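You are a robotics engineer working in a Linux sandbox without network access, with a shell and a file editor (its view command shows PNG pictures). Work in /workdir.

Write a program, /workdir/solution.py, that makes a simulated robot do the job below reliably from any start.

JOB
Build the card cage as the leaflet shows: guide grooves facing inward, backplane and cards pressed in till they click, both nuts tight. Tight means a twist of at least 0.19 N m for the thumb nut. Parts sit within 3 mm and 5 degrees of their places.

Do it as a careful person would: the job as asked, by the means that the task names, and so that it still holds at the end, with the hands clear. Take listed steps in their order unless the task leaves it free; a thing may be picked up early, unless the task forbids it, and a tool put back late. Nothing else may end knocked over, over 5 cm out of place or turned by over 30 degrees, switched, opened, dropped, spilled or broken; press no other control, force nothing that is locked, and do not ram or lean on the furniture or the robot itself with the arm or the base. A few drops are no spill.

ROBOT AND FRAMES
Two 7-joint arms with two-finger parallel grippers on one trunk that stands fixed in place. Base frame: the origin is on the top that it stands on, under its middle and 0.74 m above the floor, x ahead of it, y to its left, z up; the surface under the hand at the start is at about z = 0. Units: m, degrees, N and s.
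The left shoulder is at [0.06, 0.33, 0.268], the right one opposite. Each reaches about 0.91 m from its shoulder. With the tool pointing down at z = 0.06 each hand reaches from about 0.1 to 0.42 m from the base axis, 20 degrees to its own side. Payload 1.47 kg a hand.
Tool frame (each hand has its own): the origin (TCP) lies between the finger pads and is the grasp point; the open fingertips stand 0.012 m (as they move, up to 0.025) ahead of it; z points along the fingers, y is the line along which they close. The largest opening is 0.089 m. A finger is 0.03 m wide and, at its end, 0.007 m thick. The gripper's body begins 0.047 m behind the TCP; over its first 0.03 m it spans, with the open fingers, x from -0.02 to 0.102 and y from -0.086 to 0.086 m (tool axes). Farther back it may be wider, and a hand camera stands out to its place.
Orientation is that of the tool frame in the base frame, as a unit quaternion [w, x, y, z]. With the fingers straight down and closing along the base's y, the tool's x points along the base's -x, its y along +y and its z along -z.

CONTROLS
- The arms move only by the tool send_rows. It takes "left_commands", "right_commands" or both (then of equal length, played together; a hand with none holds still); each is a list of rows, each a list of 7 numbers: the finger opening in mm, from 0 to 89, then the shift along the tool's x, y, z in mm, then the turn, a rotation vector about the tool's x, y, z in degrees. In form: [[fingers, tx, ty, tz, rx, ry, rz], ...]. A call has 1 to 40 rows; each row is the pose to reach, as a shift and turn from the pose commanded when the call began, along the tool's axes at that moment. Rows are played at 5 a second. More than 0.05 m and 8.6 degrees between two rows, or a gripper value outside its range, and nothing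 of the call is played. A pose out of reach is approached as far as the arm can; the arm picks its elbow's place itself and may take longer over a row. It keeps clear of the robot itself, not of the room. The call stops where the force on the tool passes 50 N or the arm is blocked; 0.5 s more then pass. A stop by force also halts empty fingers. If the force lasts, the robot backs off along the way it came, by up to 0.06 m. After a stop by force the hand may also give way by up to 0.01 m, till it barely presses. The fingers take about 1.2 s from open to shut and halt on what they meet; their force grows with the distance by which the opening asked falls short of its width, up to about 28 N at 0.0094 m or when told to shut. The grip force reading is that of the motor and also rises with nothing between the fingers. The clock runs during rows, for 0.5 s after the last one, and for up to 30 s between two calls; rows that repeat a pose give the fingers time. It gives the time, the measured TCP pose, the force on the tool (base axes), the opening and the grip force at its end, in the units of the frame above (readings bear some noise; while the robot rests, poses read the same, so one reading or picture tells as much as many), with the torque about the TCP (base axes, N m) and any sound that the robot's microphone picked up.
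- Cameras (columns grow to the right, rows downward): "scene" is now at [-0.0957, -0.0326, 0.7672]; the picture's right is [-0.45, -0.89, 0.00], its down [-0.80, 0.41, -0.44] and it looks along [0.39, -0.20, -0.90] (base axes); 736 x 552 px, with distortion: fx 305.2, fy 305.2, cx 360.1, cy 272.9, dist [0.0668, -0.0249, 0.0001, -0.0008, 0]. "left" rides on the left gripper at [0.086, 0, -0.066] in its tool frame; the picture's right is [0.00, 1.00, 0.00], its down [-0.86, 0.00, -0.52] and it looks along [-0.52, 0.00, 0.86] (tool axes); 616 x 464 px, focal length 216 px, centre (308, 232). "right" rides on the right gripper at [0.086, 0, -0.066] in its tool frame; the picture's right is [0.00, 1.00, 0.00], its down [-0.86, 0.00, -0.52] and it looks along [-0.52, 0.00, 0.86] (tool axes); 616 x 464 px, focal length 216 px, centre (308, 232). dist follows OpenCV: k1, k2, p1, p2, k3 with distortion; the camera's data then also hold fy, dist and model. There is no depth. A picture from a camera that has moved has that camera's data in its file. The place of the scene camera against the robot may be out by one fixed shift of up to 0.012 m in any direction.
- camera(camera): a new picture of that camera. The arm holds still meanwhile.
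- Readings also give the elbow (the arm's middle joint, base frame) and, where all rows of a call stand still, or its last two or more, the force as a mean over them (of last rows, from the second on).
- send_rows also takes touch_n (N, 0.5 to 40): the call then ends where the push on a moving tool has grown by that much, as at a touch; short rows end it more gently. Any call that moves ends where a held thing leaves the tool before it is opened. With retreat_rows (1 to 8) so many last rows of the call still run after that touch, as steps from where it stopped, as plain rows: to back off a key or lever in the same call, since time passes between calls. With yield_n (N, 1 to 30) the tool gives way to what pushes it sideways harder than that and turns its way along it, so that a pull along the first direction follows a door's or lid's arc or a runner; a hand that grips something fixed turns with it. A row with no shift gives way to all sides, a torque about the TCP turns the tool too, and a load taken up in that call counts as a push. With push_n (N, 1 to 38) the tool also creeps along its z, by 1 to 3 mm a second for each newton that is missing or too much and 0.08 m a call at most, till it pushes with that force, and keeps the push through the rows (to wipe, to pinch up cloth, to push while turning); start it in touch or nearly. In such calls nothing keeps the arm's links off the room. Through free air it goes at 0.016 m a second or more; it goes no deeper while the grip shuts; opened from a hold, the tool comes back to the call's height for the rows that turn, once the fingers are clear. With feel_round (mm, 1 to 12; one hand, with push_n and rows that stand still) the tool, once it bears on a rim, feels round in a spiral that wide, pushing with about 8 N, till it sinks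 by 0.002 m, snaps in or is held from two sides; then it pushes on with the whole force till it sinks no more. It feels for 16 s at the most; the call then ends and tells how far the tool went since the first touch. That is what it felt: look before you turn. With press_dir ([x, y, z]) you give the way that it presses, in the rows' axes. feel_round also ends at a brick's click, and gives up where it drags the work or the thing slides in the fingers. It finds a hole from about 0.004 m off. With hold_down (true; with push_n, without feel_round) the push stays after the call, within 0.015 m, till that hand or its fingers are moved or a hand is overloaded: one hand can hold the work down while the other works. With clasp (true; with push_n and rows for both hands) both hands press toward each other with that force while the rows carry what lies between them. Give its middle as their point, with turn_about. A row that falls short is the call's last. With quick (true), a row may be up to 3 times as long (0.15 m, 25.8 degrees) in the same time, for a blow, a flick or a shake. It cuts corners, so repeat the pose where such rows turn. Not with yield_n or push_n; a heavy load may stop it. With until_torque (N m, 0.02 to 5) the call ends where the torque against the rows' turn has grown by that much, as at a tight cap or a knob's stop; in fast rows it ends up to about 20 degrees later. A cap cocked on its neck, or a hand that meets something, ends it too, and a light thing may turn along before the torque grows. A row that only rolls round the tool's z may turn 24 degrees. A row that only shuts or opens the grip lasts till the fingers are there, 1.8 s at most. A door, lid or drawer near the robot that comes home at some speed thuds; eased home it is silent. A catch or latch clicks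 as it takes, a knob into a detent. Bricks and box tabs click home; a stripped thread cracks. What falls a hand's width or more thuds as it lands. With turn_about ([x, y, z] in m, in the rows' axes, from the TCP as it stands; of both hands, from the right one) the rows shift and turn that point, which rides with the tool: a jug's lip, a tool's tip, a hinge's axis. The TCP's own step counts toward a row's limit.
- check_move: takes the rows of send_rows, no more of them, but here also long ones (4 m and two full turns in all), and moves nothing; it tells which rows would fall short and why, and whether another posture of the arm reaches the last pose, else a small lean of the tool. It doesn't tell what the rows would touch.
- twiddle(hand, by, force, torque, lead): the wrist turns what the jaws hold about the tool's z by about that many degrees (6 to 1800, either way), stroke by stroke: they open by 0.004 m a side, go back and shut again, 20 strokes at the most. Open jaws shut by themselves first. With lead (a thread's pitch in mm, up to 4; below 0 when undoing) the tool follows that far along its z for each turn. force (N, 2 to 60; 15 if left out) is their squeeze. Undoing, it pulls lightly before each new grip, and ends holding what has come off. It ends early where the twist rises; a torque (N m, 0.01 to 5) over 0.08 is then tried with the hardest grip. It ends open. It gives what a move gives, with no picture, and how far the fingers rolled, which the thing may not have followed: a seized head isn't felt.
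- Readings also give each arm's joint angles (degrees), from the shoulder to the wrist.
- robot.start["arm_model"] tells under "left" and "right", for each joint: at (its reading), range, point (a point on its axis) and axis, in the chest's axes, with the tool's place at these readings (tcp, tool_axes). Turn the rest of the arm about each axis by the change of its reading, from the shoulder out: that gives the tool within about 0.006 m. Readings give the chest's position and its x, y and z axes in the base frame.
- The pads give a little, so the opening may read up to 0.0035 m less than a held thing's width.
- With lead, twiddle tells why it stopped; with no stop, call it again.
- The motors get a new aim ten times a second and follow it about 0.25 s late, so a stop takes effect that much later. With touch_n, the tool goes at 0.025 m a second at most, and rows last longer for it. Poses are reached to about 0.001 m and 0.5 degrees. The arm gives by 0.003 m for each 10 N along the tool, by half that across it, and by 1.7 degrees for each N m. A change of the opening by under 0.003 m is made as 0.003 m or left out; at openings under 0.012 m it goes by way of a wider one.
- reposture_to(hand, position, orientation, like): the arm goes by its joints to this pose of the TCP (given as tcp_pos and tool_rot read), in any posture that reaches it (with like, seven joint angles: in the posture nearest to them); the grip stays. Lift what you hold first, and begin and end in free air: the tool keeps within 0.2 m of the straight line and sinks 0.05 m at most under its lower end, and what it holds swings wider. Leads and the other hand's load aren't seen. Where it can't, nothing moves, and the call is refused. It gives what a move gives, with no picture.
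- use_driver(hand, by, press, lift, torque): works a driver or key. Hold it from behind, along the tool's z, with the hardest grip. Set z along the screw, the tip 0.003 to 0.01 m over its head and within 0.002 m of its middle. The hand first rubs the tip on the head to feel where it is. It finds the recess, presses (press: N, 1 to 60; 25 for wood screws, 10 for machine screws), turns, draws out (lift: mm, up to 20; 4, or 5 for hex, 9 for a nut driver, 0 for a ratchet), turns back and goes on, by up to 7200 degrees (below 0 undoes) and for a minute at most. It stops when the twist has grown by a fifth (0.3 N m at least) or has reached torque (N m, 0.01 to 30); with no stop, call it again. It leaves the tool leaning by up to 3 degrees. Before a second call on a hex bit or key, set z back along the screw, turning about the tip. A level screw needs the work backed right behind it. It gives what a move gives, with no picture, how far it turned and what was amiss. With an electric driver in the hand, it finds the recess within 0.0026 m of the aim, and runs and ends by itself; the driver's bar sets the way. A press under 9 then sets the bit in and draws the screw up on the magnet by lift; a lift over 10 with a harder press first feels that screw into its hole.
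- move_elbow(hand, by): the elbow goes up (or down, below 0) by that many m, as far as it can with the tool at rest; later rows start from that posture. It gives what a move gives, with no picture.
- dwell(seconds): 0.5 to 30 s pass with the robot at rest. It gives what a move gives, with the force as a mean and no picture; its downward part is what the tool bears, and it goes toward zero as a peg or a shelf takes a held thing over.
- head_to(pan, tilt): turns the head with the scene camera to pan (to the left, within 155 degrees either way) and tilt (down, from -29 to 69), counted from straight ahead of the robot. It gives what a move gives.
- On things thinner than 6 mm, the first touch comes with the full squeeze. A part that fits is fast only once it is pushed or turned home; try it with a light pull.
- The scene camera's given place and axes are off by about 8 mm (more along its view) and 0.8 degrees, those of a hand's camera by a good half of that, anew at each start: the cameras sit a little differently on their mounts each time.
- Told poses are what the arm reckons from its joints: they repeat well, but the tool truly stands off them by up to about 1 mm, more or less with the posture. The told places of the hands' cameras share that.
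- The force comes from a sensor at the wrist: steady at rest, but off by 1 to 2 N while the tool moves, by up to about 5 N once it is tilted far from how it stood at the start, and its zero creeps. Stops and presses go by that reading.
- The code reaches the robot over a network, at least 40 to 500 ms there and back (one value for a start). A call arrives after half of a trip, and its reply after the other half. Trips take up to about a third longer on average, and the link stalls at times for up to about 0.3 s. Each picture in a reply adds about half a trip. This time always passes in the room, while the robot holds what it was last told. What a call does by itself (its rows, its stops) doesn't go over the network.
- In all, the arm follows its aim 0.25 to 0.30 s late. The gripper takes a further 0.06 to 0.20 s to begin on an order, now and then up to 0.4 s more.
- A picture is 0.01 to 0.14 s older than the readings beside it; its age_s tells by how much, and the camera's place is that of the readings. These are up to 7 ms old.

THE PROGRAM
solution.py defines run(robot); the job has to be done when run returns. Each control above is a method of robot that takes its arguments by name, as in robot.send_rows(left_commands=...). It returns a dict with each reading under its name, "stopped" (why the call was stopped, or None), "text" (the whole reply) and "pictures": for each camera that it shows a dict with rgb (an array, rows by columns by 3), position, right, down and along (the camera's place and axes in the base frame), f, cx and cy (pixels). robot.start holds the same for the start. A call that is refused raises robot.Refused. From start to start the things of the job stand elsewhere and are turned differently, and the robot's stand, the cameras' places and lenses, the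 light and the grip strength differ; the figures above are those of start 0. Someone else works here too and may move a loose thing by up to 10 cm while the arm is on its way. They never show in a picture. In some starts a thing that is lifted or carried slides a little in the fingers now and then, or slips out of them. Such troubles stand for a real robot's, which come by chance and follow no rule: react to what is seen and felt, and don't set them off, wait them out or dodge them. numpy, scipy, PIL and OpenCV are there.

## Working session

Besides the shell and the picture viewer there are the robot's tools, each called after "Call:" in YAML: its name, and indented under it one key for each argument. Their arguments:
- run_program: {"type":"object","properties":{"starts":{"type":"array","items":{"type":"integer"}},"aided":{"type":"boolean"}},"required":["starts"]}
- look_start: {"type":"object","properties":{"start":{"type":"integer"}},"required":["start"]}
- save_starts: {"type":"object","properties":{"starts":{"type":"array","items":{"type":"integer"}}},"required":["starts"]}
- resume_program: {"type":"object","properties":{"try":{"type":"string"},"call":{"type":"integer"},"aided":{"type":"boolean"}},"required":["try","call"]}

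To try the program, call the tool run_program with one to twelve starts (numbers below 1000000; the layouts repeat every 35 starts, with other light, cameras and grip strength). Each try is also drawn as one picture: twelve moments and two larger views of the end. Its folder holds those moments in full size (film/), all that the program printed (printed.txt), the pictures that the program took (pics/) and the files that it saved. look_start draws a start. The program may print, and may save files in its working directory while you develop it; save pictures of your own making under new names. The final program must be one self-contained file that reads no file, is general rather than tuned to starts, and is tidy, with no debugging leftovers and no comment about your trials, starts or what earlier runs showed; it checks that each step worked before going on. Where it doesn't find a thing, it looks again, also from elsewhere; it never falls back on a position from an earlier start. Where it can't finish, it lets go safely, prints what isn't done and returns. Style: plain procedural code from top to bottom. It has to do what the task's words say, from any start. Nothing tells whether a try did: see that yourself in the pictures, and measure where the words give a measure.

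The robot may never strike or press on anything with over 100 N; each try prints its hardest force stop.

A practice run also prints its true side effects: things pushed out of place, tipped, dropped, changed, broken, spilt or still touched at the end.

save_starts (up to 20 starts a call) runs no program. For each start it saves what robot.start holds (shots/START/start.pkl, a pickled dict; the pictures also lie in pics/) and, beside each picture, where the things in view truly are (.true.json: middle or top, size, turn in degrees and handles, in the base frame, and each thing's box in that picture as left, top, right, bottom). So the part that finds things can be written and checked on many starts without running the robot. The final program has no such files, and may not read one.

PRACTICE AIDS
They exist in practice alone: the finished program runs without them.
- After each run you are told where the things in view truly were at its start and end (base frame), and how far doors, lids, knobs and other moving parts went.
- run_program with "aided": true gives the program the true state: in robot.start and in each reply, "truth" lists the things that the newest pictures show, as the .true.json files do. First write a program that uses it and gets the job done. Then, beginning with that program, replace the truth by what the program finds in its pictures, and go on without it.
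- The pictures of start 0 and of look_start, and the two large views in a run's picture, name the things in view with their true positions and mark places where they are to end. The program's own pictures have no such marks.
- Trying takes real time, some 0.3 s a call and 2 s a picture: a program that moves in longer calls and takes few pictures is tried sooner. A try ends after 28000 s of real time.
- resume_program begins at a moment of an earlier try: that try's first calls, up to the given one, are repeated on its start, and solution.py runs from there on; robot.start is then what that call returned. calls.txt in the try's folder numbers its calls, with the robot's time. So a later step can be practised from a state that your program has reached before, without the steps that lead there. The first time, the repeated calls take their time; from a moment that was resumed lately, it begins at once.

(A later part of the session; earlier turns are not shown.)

```bash
cd /workdir && grep PLAN runs/030_start72/log.txt | sed -E 's/ +/ /g' | cut -c1-110 | head -7; grep PLAN runs/030_start71/log.txt | sed -E 's/ +/ /g' | tail -2; awk '/==== bar/,/==== second nut/' runs/030_start55/log.txt | sed -E 's/ +/ /g' | cut -c1-150 | grep -v -E "repo|camera" | head -100
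```

```text
PLAN backplane left 70 [ -20. -6. 28.49 -127.28 127.28 0. ] (454.9, -79.0) (366.7, -64.1) True
PLAN backplane right 34 [ -20. -7.37 30.71 -122.05 122.05 10.68] (366.7, 64.1) (167.8, -12.6) 
PLAN guide 1 right 53 [ -2.87 0. 95.51 0. 160. 0. ] (334.0, 29.8) (139.3, -41.2) 
PLAN guide 2 right 38 [ -0. -2.89 95.55 -116.4 116.4 20.53] (355.4, 35.5) (121.0, -25.2) 
PLAN guide 3 right 39 [ -0. -2.89 95.55 -116.4 116.4 20.53] (378.7, 40.4) (113.9, -5.9) 
PLAN guide 4 right 109 [ -0. -15.26 93.58 -94.15 -94.15 -49.01] (405.9, 44.6) (120.5, 13.4) 
PLAN guide 5 right 7 [ 0. 0. 91.93 127.28 127.28 -0. ] (444.4, 39.9) (221.8, 4.4) 
PLAN first nut left 12 [ -0. -0. 27.85 -127.28 127.28 0. ] (278.5, -64.9) (153.0, -15.9) 
PLAN second nut left 35 [ 0. 4.63 32.02 110.4 110.4 -29.58] (322.5, -80.8) (359.8, -9.9) 
==== bar at call 306
PLAN bar right 23 [ -0. 40. 28.45 -127.28 127.28 0. ] (474.6, 83.9) (454.5, 59.2) 
 refit bar 0.9 [-3.04 -1.73 1.17 -0.01 0.15 -0.17] TRUE-EST [ 2. -0.1 0.5] yaw -0.1 tilt 0
 cand bar [107.6 131.37 150.09] 0.82 0.77
 [309] 514s send r p=[ 93.8 106.9 174.6] F=[1.2, -0.4, -0.4] M=[0.04, 0.18, -0.01] g=30.0 
 [310] 516s send r p=[ 93.5 107.6 48.1] F=[1.0, -0.1, -0.1] M=[-0.01, 0.14, -0.02] g=30.0 
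 refit bar 0.93 [-0.82 0.1 -0.24 -0. 0. -0.04] TRUE-EST [ 2.8 -0.2 0.8] yaw -0.0 tilt 0
 [312] 518s send r {'touch_n': 5} p=[ 94.1 106.6 27.3] F=[1.2, -0.3, -0.2] M=[0.02, 0.18, -0.01] g=30.0 
 [313] 519s send r p=[ 94.8 106.9 27.6] F=[0.8, -0.8, -0.2] M=[0.09, 0.17, 0.01] g=16.0 
 [314] 521s send r p=[ 94.6 106.4 178.6] F=[1.0, -0.5, -1.6] M=[0.0, 0.18, -0.01] g=16.0 
 refit cage 0.58 [ 2.99 3.42 0.65 -0. -0. 0.01] TRUE-EST [-2.1 -3. -0.7] yaw -0.1 tilt 0
 load TRUE-EST [ 3.9 -3.7 0.8] yaw 0.0 tilt 0
 [317] 525s send r p=[295.2 16.6 177.8] F=[0.9, -0.5, -1.4] M=[-0.02, 0.16, -0.01] g=16.0 
 [318] 526s send r p=[295.6 17.3 168.6] F=[1.1, -0.4, -1.3] M=[-0.02, 0.18, 0.0] g=16.0 
 refit cage 0.51 [ 0.04 -0.07 -0.96 -0. 0. -0.11] TRUE-EST [-2.1 -2.9 0.3] yaw -0.0 tilt 0
 load TRUE-EST [ 3.3 -2.9 0.5] yaw 0.0 tilt 0
 [320] 528s send r {'touch_n': 3.5} p=[295. 17.3 156.5] F=[0.8, -1.0, 0.4] M=[0.0, 0.18, -0.01] g=16.0 STOP stopped in row 2 (right hand): the force o
 let in bar (0.0, 0.0) [ 0.31 -0.29 24.74 -0.06 -0.16 0.07]
 [321] 530s send r p=[295. 16.8 207.2] F=[1.0, -0.4, -1.4] M=[-0.01, 0.16, -0.01] g=16.0 
 [323] 532s send r p=[295.1 17. 168.3] F=[1.0, -0.5, -1.2] M=[0.0, 0.14, -0.01] g=16.0 
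 refit cage 0.47 [-0.66 -0.8 -0.08 0. -0. -0.04] TRUE-EST [-1.5 -2.1 0.4] yaw 0.0 tilt 0
 load TRUE-EST [ 1.9 -1.8 0.8] yaw 0.0 tilt 0
 [325] 534s send r {'touch_n': 3.5} p=[294.9 17.9 156.3] F=[1.0, -0.3, 0.1] M=[0.18, 0.16, -0.01] g=16.0 STOP stopped in row 2 (right hand): the force
 let in bar (0.0, 0.0) [-0.58 -0.3 24.68 -0.15 0.24 0.11]
 [326] 536s send r p=[294.2 17.4 207.1] F=[1.1, -0.4, -1.3] M=[0.0, 0.16, -0.01] g=16.0 
 [328] 537s send r p=[294.2 17.5 167.5] F=[0.9, -0.4, -1.2] M=[-0.02, 0.14, -0.01] g=16.0 
 refit cage 0.47 [-0.54 -0.63 -0.07 -0. -0. -0.03] TRUE-EST [-0.9 -1.5 0.4] yaw 0.0 tilt 0
 load TRUE-EST [ 1.7 -1.7 0.5] yaw 0.5 tilt 1
 [330] 539s send r {'touch_n': 3.5} p=[292.9 18.2 156.2] F=[1.0, 2.9, -1.3] M=[0.05, 0.16, -0.02] g=16.0 STOP stopped in row 2 (right hand): the force
 let in bar (0.0, 1.0) [ 0.63 -1.08 24.7 -0.22 -0. -0.26]
 [331] 541s send r p=[294.2 16.7 206.9] F=[1.0, -0.5, -1.3] M=[0.01, 0.14, -0.01] g=16.0 
 [333] 543s send r p=[293.6 17.2 167.3] F=[0.8, -0.2, -1.4] M=[-0.04, 0.12, -0.01] g=16.0 
 refit cage 0.46 [-0.63 -0.49 0.03 -0. 0. 0.02] TRUE-EST [-0.3 -1. 0.4] yaw 0.0 tilt 0
 load TRUE-EST [ 1.3 -1.5 1.1] yaw -0.1 tilt 0
 [335] 545s send r {'touch_n': 3.5} p=[293.3 18.6 145.1] F=[0.6, 0.2, -1.3] M=[0.01, 0.14, 0.05] g=16.0 
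 let in bar (0.0, -1.0) [ 0.08 1.55 13. 0.59 0. 0.2 ]
 [336] 546s send r p=[293.7 18.7 145.5] F=[1.1, -0.4, -0.3] M=[0.04, 0.16, -0.01] g=30.5 
 [337] 548s send r p=[293.3 18.4 179.3] F=[1.1, -0.4, -0.2] M=[0.04, 0.17, -0.02] g=30.5 
 refit cage 0.49 [-0.42 -0.24 0.05 -0. 0. -0.03] TRUE-EST [ 0.1 -0.7 0.4] yaw 0.0 tilt 0
 rider bar 0.57 [-0.2 0.01 -0.62 -0. -0.04 0.03] TRUE-EST [0.9 0.6 1. ] yaw 0.0 tilt 0
==== first nut at call 338
PLAN first nut right 20 [ -0. -1.36 30.08 -122.05 122.05 10.68] (181.9, 4.8) (546.9, 64.5) 
 refit first nut 0.93 [ 5.38 2.72 0.13 0.01 0. -0.06] TRUE-EST [ 339.7 -131.1 -0.1] yaw -164.9 tilt 0
 [341] 553s send r p=[ 240.7 -309.4 175.9] F=[1.1, -0.4, -0.1] M=[0.03, 0.16, -0.01] g=38.4 
 [342] 554s send r p=[ 239.5 -308.8 53.2] F=[1.3, -0.4, -0.1] M=[0.04, 0.19, -0.02] g=38.4 
 refit first nut 0.9 [-0.99 1.46 -0.3 -0. 0. 0.02] TRUE-EST [ 340.6 -132.7 0.2] yaw -165.0 tilt 0
 [344] 557s send r {'touch_n': 5} p=[ 238.7 -310.6 30.1] F=[1.0, -0.2, -0.2] M=[0.0, 0.15, -0.03] g=38.4 
 [345] 558s send r p=[ 238.6 -310.6 30. ] F=[0.9, -0.5, -0.1] M=[0.01, 0.15, -0.02] g=24.9 
 [346] 560s send r p=[ 237.9 -310.4 179.7] F=[1.1, -0.2, -0.8] M=[0.01, 0.18, -0.01] g=24.9 
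 refit cage 0.53 [-0.3 -2.02 0.47 -0. 0. 0.57] TRUE-EST [ 0.5 1.3 -0.1] yaw -0.5 tilt 0
 SLID first nut 0.43 54 [ 0.07 -3.37 -0. ] TRUE-EST [-133.1 73.7 -147. ] yaw 136.2 tilt 0
 load TRUE-EST [-133.1 73.7 -147. ] yaw 136.2 tilt 0
 [349] 566s send r p=[292.7 165.6 182.9] F=[1.1, -0.3, -0.6] M=[0.01, 0.17, -0.05] g=24.9 
 [350] 567s send r p=[293.4 165. 173.6] F=[1.2, -0.4, -0.6] M=[0.02, 0.19, -0.05] g=24.9 
 refit cage 0.5 [ 0.05 -0.12 -0.58 0. -0. -0.08] TRUE-EST [0.4 1.4 0.5] yaw -0.4 tilt 0
 SLID first nut 0.47 52 [ 0.12 -3.34 -0. ] TRUE-EST [-135.7 73.6 -140.4] yaw 135.7 tilt 0
 load TRUE-EST [-135.7 73.6 -140.4] yaw 135.7 tilt 0
 [352] 570s send r {'touch_n': 3.5} p=[293.6 165.5 158.2] F=[1.1, -0.3, 0.2] M=[-0.03, 0.18, -0.04] g=24.9 STOP stopped in row 2 (right hand): the for
 push on first nut [-0.1 -0.21 9.07 0.04 -0.04 0.01]
 [353] 571s send r {'touch_n': 6} p=[293.7 165.8 158.1] F=[1.0, -0.4, 0.2] M=[-0.03, 0.17, -0.05] g=24.9 STOP stopped in row 1 (right hand): the force
 push on first nut [ 0. -0.46 8.97 0.14 -0.1 0.01]
 [354] 572s send r {'touch_n': 9} p=[293.7 166.1 158.1] F=[1.0, -0.2, -0.1] M=[-0.03, 0.16, -0.04] g=24.9 STOP stopped in row 1 (right hand): the forc
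 let in first nut (0.0, 0.0) [ 0.08 -0.98 8.96 -0.32 0.04 -0.14]
 [355] 574s send r p=[293.1 164.9 158. ] F=[0.9, -0.2, -0.3] M=[-0.01, 0.13, -0.05] g=38.9 heard: thud
 [356] 575s send r p=[293.5 165.9 192.7] F=[0.9, -0.3, -0.1] M=[0.03, 0.13, -0.05] g=38.9 
 refit cage 0.51 [ 0.07 0.45 0.26 -0. -0. 0.06] TRUE-EST [0.3 0.9 0.2] yaw -0.5 tilt 0
 rider first nut 0.1 [ 0.05 -0.24 -0.18 0.03 -0. -0. ] TRUE-EST [-134.5 76.6 -122.2] yaw 135.5 tilt 0
TROUBLE first nut the first nut is not seen in its seat
 [358] 577s send r p=[293.4 165.7 192.2] F=[1.0, -0.3, -0.3] M=[0.02, 0.15, -0.04] g=38.9 
 [359] 578s send r p=[293.4 165.7 192.2] F=[1.2, -0.3, -0.3] M=[0.01, 0.17, -0.05] g=46.8 
 refit cage 0.71 [ 1.33 0.33 0.9 0. -0. -0.08] TRUE-EST [-1. 0.6 -0.7] yaw -0.4 tilt 0
 refit cage 0.62 [ 0.09 -0.32 -0.62 0. -0. -0.1 ] TRUE-EST [-1.1 0.9 -0.1] yaw -0.3 tilt 0
 refit cage 0.6 [ 0.46 0.11 -0.06 -0. 0. 0.18] TRUE-EST [-1.6 0.8 -0. ] yaw -0.5 tilt 0
 locate first nut cage 0.16 [ 1.03 -2.3 0.29 0.39 0.29 -0.04] TRUE-EST [-133.9 76.3 -124. ] yaw 135.5 tilt 0
 locate first nut cage 0.18 [ 2.07 -3.25 -2.66 1.44 0.61 0.04] TRUE-EST [-134.2 75.3 -123.2] yaw 135.5 tilt 0
 locate first nut cage 0.19 [ 5.76 -3.04 -14.46 2.83 1.28 0.07] TRUE-EST [-136.7 72.9 -114.9] yaw 135.4 tilt 0
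 rest first nut [0.75] [304.95 280.08 0. ]
 rest first nut [0.73] [304.95 280.08 180. ]
 rest first nut [0.73] [304.95 280.08 90. ]
 rest first nut [0.74] [304.95 280.08 -90. ]
 rest first nut [0.71] [304.95 280.08 -35. ]
 rest first nut [0.19 0.33 0.39] [304.95 280.08 180. ]
 rest first nut [0.34 0.6 0.48] [304.95 280.08 0. ]
 rest first nut [0.4 0.38 0.29] [300.95 276.08 35. ]
 rest first nut [0.32 0.35 0.36] [ 300.95 276.08 -145. ]
 rest first nut [0.36 0.37 0.32] [304.95 276.08 -65. ]
 [378] 626s send l p=[274.1 282.5 83.3] F=[-0.6, -0.2, 0.1] M=[0.03, -0.1, 0.0] g=70.0 
 [380] 628s send l p=[274.3 282.2 168.4] F=[-0.5, -0.1, 0.0] M=[-0.01, -0.08, -0.01] g=70.0 
 [382] 632s send l p=[303.9 252.2 123. ] F=[-0.4, -0.3, 0.0] M=[0.04, -0.06, 0.0] g=70.0 
 [384] 634s send l p=[304.4 252.1 168.9] F=[-0.4, -0.2, 0.0] M=[0.03, -0.07, 0.0] g=70.0 
 [386] 639s send l p=[334.5 281.9 48.4] F=[-0.5, -0.1, 0.1] M=[0.02, -0.08, -0.01] g=70.0 
 [388] 641s send l p=[334.1 281.9 168.6] F=[-0.3, -0.1, 0.1] M=[0.01, -0.06, -0.01] g=70.0 
 [390] 646s send l p=[304.1 312.1 48.3] F=[-0.4, -0.1, 0.2] M=[0.01, -0.07, -0.01] g=70.0 
 [392] 648s send l p=[304.3 312.1 168.2] F=[-0.3, -0.1, 0.1] M=[0.03, -0.06, -0.02] g=70.0 
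 rest first nut [0.29] [304.81 282.19 -0.19]
 rest first nut [0.8] [304.95 280.08 180. ]
 rest first nut [0.8] [304.95 280.08 0. ]
 rest first nut [0.8] [304.95 280.08 -90. ]
 rest first nut [0.8] [304.95 280.08 90. ]
 rest first nut [0.79] [304.95 280.08 -35. ]
```

```bash
cd /workdir && ls && wc -l src/*.py && cat build.py && cat dev/exp_drop3.py
```

```text
__pycache__
build.py
dev
mk.sh
pics
runs
shots
solution.py
src
src_v0
src_v1
src_v2
src_v3
src_v4
src_v5pre
src_v6
start0
tools_common.py
   61 src/a_geom.py
  196 src/b_shape.py
   78 src/c_arm.py
  195 src/d_see.py
  104 src/e_find.py
   59 src/f_world.py
  258 src/g_plan.py
  168 src/h_move.py
  273 src/i_know.py
  386 src/j_work.py
 1778 total
"""build.py final | dev [run_folder call]"""
import sys,glob,re,py_compile
text=''.join(open(f).read() for f in sorted(glob.glob('/workdir/src/[a-z]_*.py')))
if sys.argv[1]=='final':
    text=''.join(l for l in text.splitlines(True) if not re.match(r'\s*_(log|snap|skip)\(',l))
else:
    text+=f"\n_RESUME = {(sys.argv[2], int(sys.argv[3])) if len(sys.argv)>2 else None}\n"+open('/workdir/dev/tap.py').read()
open('/workdir/solution.py','w').write(text); py_compile.compile('/workdir/solution.py',doraise=True)


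# ---- experiment: the robot's hand is opened early in transit, as a stand-in for a slip
_DROPS = {'guide 1': 0, 'guide 3': 0, 'guide 5': 0, 'guide 8': 0, 'bar': 0, 'first nut': 0}
_place = place
def place(hand, name):
    if name not in _DROPS:
        return _place(hand, name)
    _DROPS.pop(name); rng = np.random.default_rng(len(_DROPS) + int(state['home'][0]) + int(abs(state['home'][1])))
    U = aim_of(hand); d = where('cage')[:3, 3] - U[:3, 3]; d[2] = 0; d = unit(d) * rng.uniform(8, 25); k0 = rng.integers(0, 4)
    rows = [[0.0 if k < k0 else state['way']['width'] + 20, *twist(inv(U) @ moved(U, d * (k + 1)) @ pose(rz=rng.uniform(3, 4) * (k + 1))).tolist()] for k in range(k0 + 3)]
    use('send_rows', **{hand + '_commands': rows}); state['aim'][hand] = reading(hand); state['gap'][hand] = rows[-1][0]
    _log('DROPPED', name, U[:2, 3], d * k0)
    raise RuntimeError('dropped for the experiment')
def attempt(step, name):
    if name in CARDS or name == 'second nut' and step is install: return True
    _snap(name) if step is install else 0
    for failures in range(4):
        try:
            if failures: recover(name, failures)
            step(name); return True
        except RuntimeError as trouble:
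            print(f'{name}: {str(trouble)[:50]}') if 'experiment' not in str(trouble) else 0; _log('TROUBLE', name, trouble)
            if 'no hand' in str(trouble) or 'not found' in str(trouble): break
    for h in set(HANDS) - state['parked']: clear_hand(h)
    if things[name]['base'] == 'spot': put(name, where(name))
    print('GAVE UP', name)
    return name != 'backplane'
```

```bash
cd /workdir && cat src/a_*.py src/b_*.py src/c_*.py
```

```text
import cv2
import numpy as np
from scipy.optimize import linear_sum_assignment
from scipy.spatial.transform import Rotation

HANDS = ('left', 'right')


# ---------------------------------------------------------------- frames (mm, degrees, 4 x 4 poses)

def pose(x=0.0, y=0.0, z=0.0, rx=0.0, ry=0.0, rz=0.0):
    """The pose with this shift and this rotation vector."""
    T = np.eye(4)
    T[:3, :3] = cv2.Rodrigues(np.radians([rx, ry, rz], dtype=float))[0]
    T[:3, 3] = x, y, z
    return T


def twist(T):
    """Shift and rotation vector of a pose: the inverse of pose()."""
    return np.r_[T[:3, 3], np.degrees(Rotation.from_matrix(T[:3, :3]).as_rotvec())]


def inv(T):
    U = np.eye(4)
    U[:3, :3] = T[:3, :3].T
    U[:3, 3] = -T[:3, :3].T @ T[:3, 3]
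    return U


def carry(T, points):
    return np.asarray(points, float) @ T[:3, :3].T + T[:3, 3]


def moved(T, shift):
    """The pose shifted along the base axes."""
    U = T.copy()
    U[:3, 3] += shift
    return U


def wrap(angle):
    return (angle + 180.0) % 360.0 - 180.0


def yaw_of(T):
    return np.degrees(np.arctan2(T[1, 0] - T[0, 1], T[0, 0] + T[1, 1]))


def flat(T):
    """The level pose on the bench right under this one."""
    return pose(*T[:2, 3], 0, rz=yaw_of(T))


def unit(v):
    return v / (np.linalg.norm(v, axis=-1, keepdims=True) + 1e-12)


def downward(x, y, z, heading, lean=0.0):
    """Tool pointing down, its camera looking toward the heading; lean swings the fingers toward it."""
    return pose(x, y, z, rz=heading) @ pose(ry=180.0 - lean)


# ---------------------------------------------------------------- shapes
# A shape has edges, which are fitted to pictures; boxes, which hide edges and must not be run into; and spots
# of colour, by which it is found. An edge is (start, end, normal of its face, shade, radius): shade +1 or -1
# tells that its face is the brighter (in red) or the darker side; with a radius it is a flank of a rod about that line.

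def polygon(corners, shade=0):
    corners = np.array(corners, float)
    normal = unit(np.cross(corners, np.roll(corners, -1, 0)).sum(0))
    return [(a, b, normal, shade, 0.0) for a, b in zip(corners, np.roll(corners, -1, 0))]


def patch(axis, side, level, u0, u1, v0, v1, shade=0):
    """A rectangle square to an axis and facing to one side of it."""
    corners = [np.roll([level, u, v], axis) for u, v in ((u0, v0), (u1, v0), (u1, v1), (u0, v1))]
    return polygon(corners[::side], shade)


def lid(x, y, z, width, depth, shade=0):
    return patch(2, 1, z, x - width / 2, x + width / 2, y - depth / 2, y + depth / 2, shade)


def disc(x, y, z, radius, shade=0, side=1):
    angles = side * np.linspace(0, 2 * np.pi, 17)[:-1]
    return polygon([(x + 1.02 * radius * np.cos(a), y + 1.02 * radius * np.sin(a), z) for a in angles], shade)


def rod(x, y, z0, z1, radius, shade=0):
    return [(np.array([x, y, z0]), np.array([x, y, z1]), np.zeros(3), shade * s, radius * s) for s in (1, -1)]


def box(x, y, z0, z1, width, depth):
    return np.array([[x - width / 2, y - depth / 2, z0], [x + width / 2, y + depth / 2, z1]])


def outline(block, shade=0):
    """The edges of a box, each to be used only where it stands against the background."""
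    edges = []
    for axis in range(3):
        u, v = (axis + 1) % 3, (axis + 2) % 3
        for side, level in ((-1, block[0, axis]), (1, block[1, axis])):
            edges += [edge[:4] + (np.nan,) for edge in patch(axis, side, level, *block[:, u], *block[:, v], shade)]
    return edges


def spots(colour, z, xs, ys):
    return colour, z, np.array([(x, y) for x in xs for y in ys], float)


def surround(width, depth, colour='mat'):
    """Spots round a footprint."""
    xs, ys = np.linspace(-width / 2, width / 2, 9), np.linspace(-depth / 2, depth / 2, 5)
    return colour, 3, np.array([(x, y) for x in xs for y in ys if x in xs[[0, -1]] or y in ys[[0, -1]]])


def shape(edges, boxes, colours=(), step=2.5):
    rows = []
    for a, b, normal, shade, radius in edges:
        count = max(1, int(np.linalg.norm(b - a) / step + 0.37))
        rows += [np.r_[a + (b - a) * (k + 0.5) / count, unit(b - a), normal, shade, radius] for k in range(count)]
    return {'edges': np.array(rows).reshape(-1, 11), 'boxes': np.reshape(boxes, (-1, 2, 3)), 'colours': colours}


# ---------------------------------------------------------------- the things of the kit
# Each has its origin under its middle. The front of the cage, with the colour marks, is toward -y.

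COLOURS = ('red', 'green', 'blue', 'yellow')
SLOTS = (-60, -20, 20, 60)
RACK_SLOTS = (-66, -22, 22, 66)
CONNECTORS = ((-16, 38), (-6, 34), (9, 36), (19, 30))
STUDS = ((-104, 30), (104, 30))


def cage_shape():
    floor = box(0, 0, 0, 6.4, 230, 135.2)
    edges, boxes = [edge for edge in lid(0, 0, 6.4, 224, 135.2) if edge[0][1] == edge[1][1]], [floor]
    for x, y in ((0, 0), (84, 20), (-84, 20), (40, 28), (40, -28), (-40, 28), (-40, -28)):
        edges += disc(x, y, 14, 4, 1)
    for x in SLOTS:
        for y in (-52, 52):
            edges += lid(x, y, 28.5, 20, 18, 1) + lid(x, y, 27, 15, 13, -1)
            boxes.append(box(x, y, 6.4, 26.5, 20, 18))
    for x, y in STUDS:
        side = np.sign(x)
        wall, post = box(113.6 * side, 0, 0, 82.5, 2.8, 135.2), box(x, y, 6.4, 101.3, 14, 14)
        edges += outline(wall) + lid(x, y, 101.3, 14, 14) + rod(x, y, 105, 125, 3, 1) + disc(x, y, 128, 2.4, 1)
        for vent in range(-50, 11, 10):
            edges += patch(0, -side, 112.2 * side, vent - 2, vent + 2, 29.5, 69, -1)
            edges += patch(0, side, 115 * side, vent - 2, vent + 2, 29.5, 69, -1)
        boxes += [wall, post, box(x, y, 101.3, 127, 4, 4)]
    return shape(edges, boxes, [spots('steel', 3, range(-70, 71, 20), (-16, 16)), spots('black', 26, SLOTS, (-52, 52)),
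                                spots('steel', 26, (-40, 0, 40), (-50, 50)), surround(270, 190)])


def board_shape():
    plate = box(0, 0, 0, 2, 184, 78)
    edges, boxes = outline(plate, -1) + disc(84, -20, 2, 3.2) + disc(-84, -20, 2, 3.2), [plate]
    for x, (y, length) in zip(SLOTS, CONNECTORS):
        boxes.append(box(x, y, 2, 15.3, 12, length))
        edges += outline(boxes[-1], 1) + lid(x, y, 13.8, 2.4, length - 5.4, -1) + lid(x + 12, -34, 2.4, 7.3, 7.3, 1)
    light = np.array([(x + dx, y + dy) for x, (y, _) in zip(SLOTS, CONNECTORS) for dx in (-3, 3) for dy in (-10, 0, 10)])
    return shape(edges, boxes, [spots('black', 3, (-84, -40, 0, 40, 84), (-22, 0, 22)), ('white', 13, light),
                                surround(210, 104)])


def holder_shape():
    plate = box(0, 0, 0, 4, 190, 80)
    boxes = [plate] + [box(x, y, 4, 15.5, 20, 18) for x in SLOTS for y in (-26, 26)]
    return shape(outline(plate, -1) + disc(89, 0, 4.5, 2.8, 1) + disc(-89, 0, 4.5, 2.8, 1), boxes,
                 [spots('black', 3, range(-80, 81, 20), (-30, 0, 30)), spots('white', 88, SLOTS, (-26, 26)),
                  surround(220, 110)])


def guide_shape():
    body = box(0, 0, 0, 88, 14, 12)
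    top = [(x, y, 88) for x, y in ((-7, -6), (-3.9, -6), (-3.9, -1), (3.9, -1), (3.9, -6), (7, -6), (7, 6), (-7, 6))]
    flanks = [edge for edge in outline(body, 1) if min(edge[0][2], edge[1][2]) < 88]
    colours = [spots('white', 86, (-3, 3), (-3, 3)), spots('white', 45, (0,), (0,)), surround(50, 50, 'not white')]
    return shape(flanks + polygon(top), [body], colours, step=2.0)


def groove_shape():
    """The groove of a guide alone: it faces -y and flares at the top."""
    face = [(x, -6, z) for x, z in ((3.9, 88), (1.2, 81), (1.2, 0), (-1.2, 0), (-1.2, 81), (-3.9, 88))]
    edges = [(a, b, np.array([0, -1, 0]), 1, 0.0) for a, b, *_ in polygon(face)[:-1] if a[2] != b[2]]
    for z, half, side in ((88, 3.9, 1), (0, 1.2, -1)):
        notch = [(x, y, z) for x, y in ((-half, -6), (-half, -1), (half, -1), (half, -6))]
        edges += [(a, b, np.array([0, 0, side]), 0, 0.0) for a, b, *_ in polygon(notch)[:-1]]
    return shape(edges, [box(0, 0, 0, 88, 14, 12)], step=1.0)


def rack_shape():
    plate = box(0, 0, 0, 4, 203, 117)
    boxes = [plate] + [box(x, 0, 4, 28, 9, 107) for x in RACK_SLOTS]
    return shape(outline(plate, -1) + disc(96, 0, 4.5, 2.8, 1) + disc(-96, 0, 4.5, 2.8, 1), boxes,
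                 [spots('vivid', 99, RACK_SLOTS, (-10, 0, 10)), spots('vivid', 88, RACK_SLOTS, (-40,)),
                  spots('steel', 88, RACK_SLOTS, (34, 42)), surround(240, 150)])


def card_shape(y, length):
    boxes = [box(0, 0, 9, 78.5, 1.6, 100), box(0, 0, 78.5, 81.4, 19.5, 107), box(0, 0, 81.4, 97, 12.4, 33.5)]
    tab = [edge for edge in outline(box(0, y, 0, 9, 1.6, length - 5.6)) if min(edge[0][2], edge[1][2]) < 9]
    return shape(outline(boxes[0]) + outline(boxes[1]) + outline(boxes[2]) + lid(0, -40, 81.4, 14, 16) + tab, boxes, step=2.0)


def bar_shape():
    body = box(0, 0, 0, 12, 16, 228)
    return shape(outline(body, -1) + disc(0, 104, 12, 3.7) + disc(0, -104, 12, 3.7), [body],
                 [spots('black', 13, (0,), range(-90, 91, 10)), spots('mat', 3, (-26, 26), range(-100, 101, 20)),
                  spots('black', 13, (-4, 0, 4), (-110, -96, 96, 110)), spots('mat', 13, (-8, 0, 8), (-128, 128))])


def nut_shape():
    """A knurled wheel with a boss under it."""
    top = disc(0, 0, 14, 12.5) + disc(0, 0, 14, 3.25, -1)
    underside = disc(0, 0, 4, 12.5, 0, -1) + disc(0, 0, 0, 7, 0, -1) + disc(0, 0, 0, 3.25, -1, -1)
    return shape(top + underside + rod(0, 0, 4, 13, 12.5) + rod(0, 0, 0, 4, 7),
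                 [box(0, 0, 4.2, 13.8, 17, 17), box(0, 0, 0.2, 4.2, 10, 10)],
                 [spots('yellow', 13, (-5, 5), (-5, 5)), surround(50, 50)], step=1.5)


def easel_shape():
    """The foot of the leaflet, from the middle of its front edge."""
    foot = box(0, 94, 0, 5, 420, 188)
    ends = [spots(colour, 3, [side * x], (6, 12)) for side in (1, -1) for colour, x in (('white', 200), ('mat', 226))]
    return shape(outline(foot), [foot],
                 [spots('white', 3, range(-190, 191, 20), (12,)), spots('mat', 3, range(-190, 191, 20), (-14,))] + ends)


def sheet_shape():
    sheet = box(0, 150, -3, 0, 420, 300)
    return shape(outline(sheet), [sheet], step=5.0)


def round_boxes(z0, z1, radius):
    return [box(0, 0, z0, z1, a * radius, b * radius) for a, b in ((2, 0.7), (1.55, 1.55), (0.7, 2))]


def fingers_shape(gap):
    """The finger pads as they show in a picture, in the tool frame."""
    tip = fingertip(gap) - 0.9
    pads = [box(0, side * (gap / 2 + 3.5), tip - 35, tip, 29.4, 6.6) for side in (1, -1)]
    edges = [(a, b, *rest) for pad in pads for a, b, *rest in outline(pad, -1)
             if min(a[2], b[2]) == tip or (a[2] != b[2] and a[0] < 0)]
    return shape(edges, pads, step=1.0)


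def gripper_boxes(gap):
    """Camera, body, upper links, and for each finger its pad, knuckle and lower link, in the tool frame."""
    tip, half = fingertip(gap), gap / 2
    boxes = [box(70, 0, -100, -47, 64, 44), box(0, 0, -280, -47, 76, 104), box(0, 0, -77, -40, 36, 104 + 0.76 * gap)]
    for side in (1, -1):
        boxes += [box(0, side * (half + 3.5), tip - 37, tip, 30, 7), box(0, side * (half + 10), tip - 55, tip - 30, 32, 20),
                  box(0, side * (half + 19), tip - 72, tip - 50, 32, 30)]
    return np.array(boxes)


# ---------------------------------------------------------------- the arms

SHOULDER = {'left': np.array([60.0, 330.0, 268.0]), 'right': np.array([60.0, -330.0, 268.0])}
MIRROR = {'left': np.array([-1, 1, -1, 1, -1, 1, -1]), 'right': np.ones(7)}
UPPER_ARM, FOREARM, WRIST = np.array([52.5, 0, 293]), np.array([-77.5, 0, 342.5]), np.array([-76, 0, 246.8])
JOINT_RANGE = np.array([[-150, -108, -100, 34, -85, -60, -166], [150, 115, 100, 179.8, 85, 150, 166]])


def turns(axis, angles):
    """Rotation matrices about the y (1) or z (2) axis; the angles are in radians."""
    R = np.zeros(np.shape(angles) + (3, 3))
    u, v = (axis + 1) % 3, (axis + 2) % 3
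    R[..., axis, axis] = 1
    R[..., u, u] = R[..., v, v] = np.cos(angles)
    R[..., v, u] = np.sin(angles)
    R[..., u, v] = -np.sin(angles)
    return R


def tool_at(hand, joints):
    q = np.radians(joints * MIRROR[hand])
    upper = turns(2, q[0]) @ turns(1, q[1]) @ turns(2, q[2])
    fore = upper @ turns(1, q[3])
    wrist = fore @ turns(2, q[4]) @ turns(1, q[5])
    T = np.eye(4)
    T[:3, :3] = wrist @ turns(2, q[6] + np.pi)
    T[:3, 3] = SHOULDER[hand] + upper @ UPPER_ARM + fore @ FOREARM + wrist @ WRIST
    return T


def postures(hand, T, rolls):
    """The joint angles that give the pose for each angle of the last joint, and how awkward each is."""
    wrist = T[:3, :3] @ turns(2, -np.radians(rolls) - np.pi)
    span = T[:3, 3] - wrist @ WRIST - SHOULDER[hand]
    a, b = np.linalg.norm(UPPER_ARM), np.linalg.norm(FOREARM)
    with np.errstate(invalid='ignore', divide='ignore'):
        q4 = np.arccos(((span ** 2).sum(1) - a * a - b * b) / (2 * a * b))
        q4 += np.arcsin(UPPER_ARM[0] / a) - np.arcsin(FOREARM[0] / b)
        bent = turns(1, -q4) @ UPPER_ARM + FOREARM
        seen = np.einsum('nij,ni->nj', wrist, span)
        q5 = np.arcsin(-seen[:, 1] / bent[:, 0])
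    q6 = np.arctan2(bent[:, 0] * np.cos(q5), bent[:, 2]) - np.arctan2(seen[:, 0], seen[:, 2])
    upper = wrist @ turns(1, -q6) @ turns(2, -q5) @ turns(1, -q4)
    side = np.where(upper[:, 2, 0] > 0, -1, 1)
    q1 = np.arctan2(side * upper[:, 1, 2], side * upper[:, 0, 2])
    q2 = side * np.arccos(np.clip(upper[:, 2, 2], -1, 1))
    q3 = np.arctan2(side * upper[:, 2, 1], -side * upper[:, 2, 0])
    q = np.c_[wrap(np.degrees(np.c_[q1, q2, q3, q4, q5, q6])), rolls]
    fine = ((q >= JOINT_RANGE[0]) & (q <= JOINT_RANGE[1])).all(1)
    return q * MIRROR[hand], np.where(fine, abs(q[:, 2]) + 0.5 * abs(q[:, 4]), np.inf)


def posture(hand, T):
    """The elbow-up posture that holds the tool at the pose, or None."""
    rolls = np.arange(JOINT_RANGE[0, 6], JOINT_RANGE[1, 6] + 1, 2.0)
    q, awkward = postures(hand, T, rolls)
    if np.isfinite(awkward.min()):
        q, awkward = postures(hand, T, rolls[awkward.argmin()] + np.linspace(-2, 2, 81))
    return q[awkward.argmin()] if awkward.min() < 100 else None


def bearing(hand, T):
    """Distance and direction of a pose from the arm's own column."""
    x, y = T[:2, 3] - SHOULDER[hand][:2]
    return np.hypot(x, y), np.degrees(np.arctan2(y, x))


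def upright(hand, distance, direction, height, roll=0.0):
    """Tool down at that distance and direction from the column; with no roll the camera looks at the column."""
    x, y = SHOULDER[hand][:2] + distance * np.array([np.cos(np.radians(direction)), np.sin(np.radians(direction))])
    return downward(x, y, height, direction + 180 + roll)


def fingertip(gap):
    """How far the fingertips stand ahead of the tool's origin."""
    return np.sqrt(55.0 ** 2 - (gap / 2 - 8.95) ** 2) - 30.04
```

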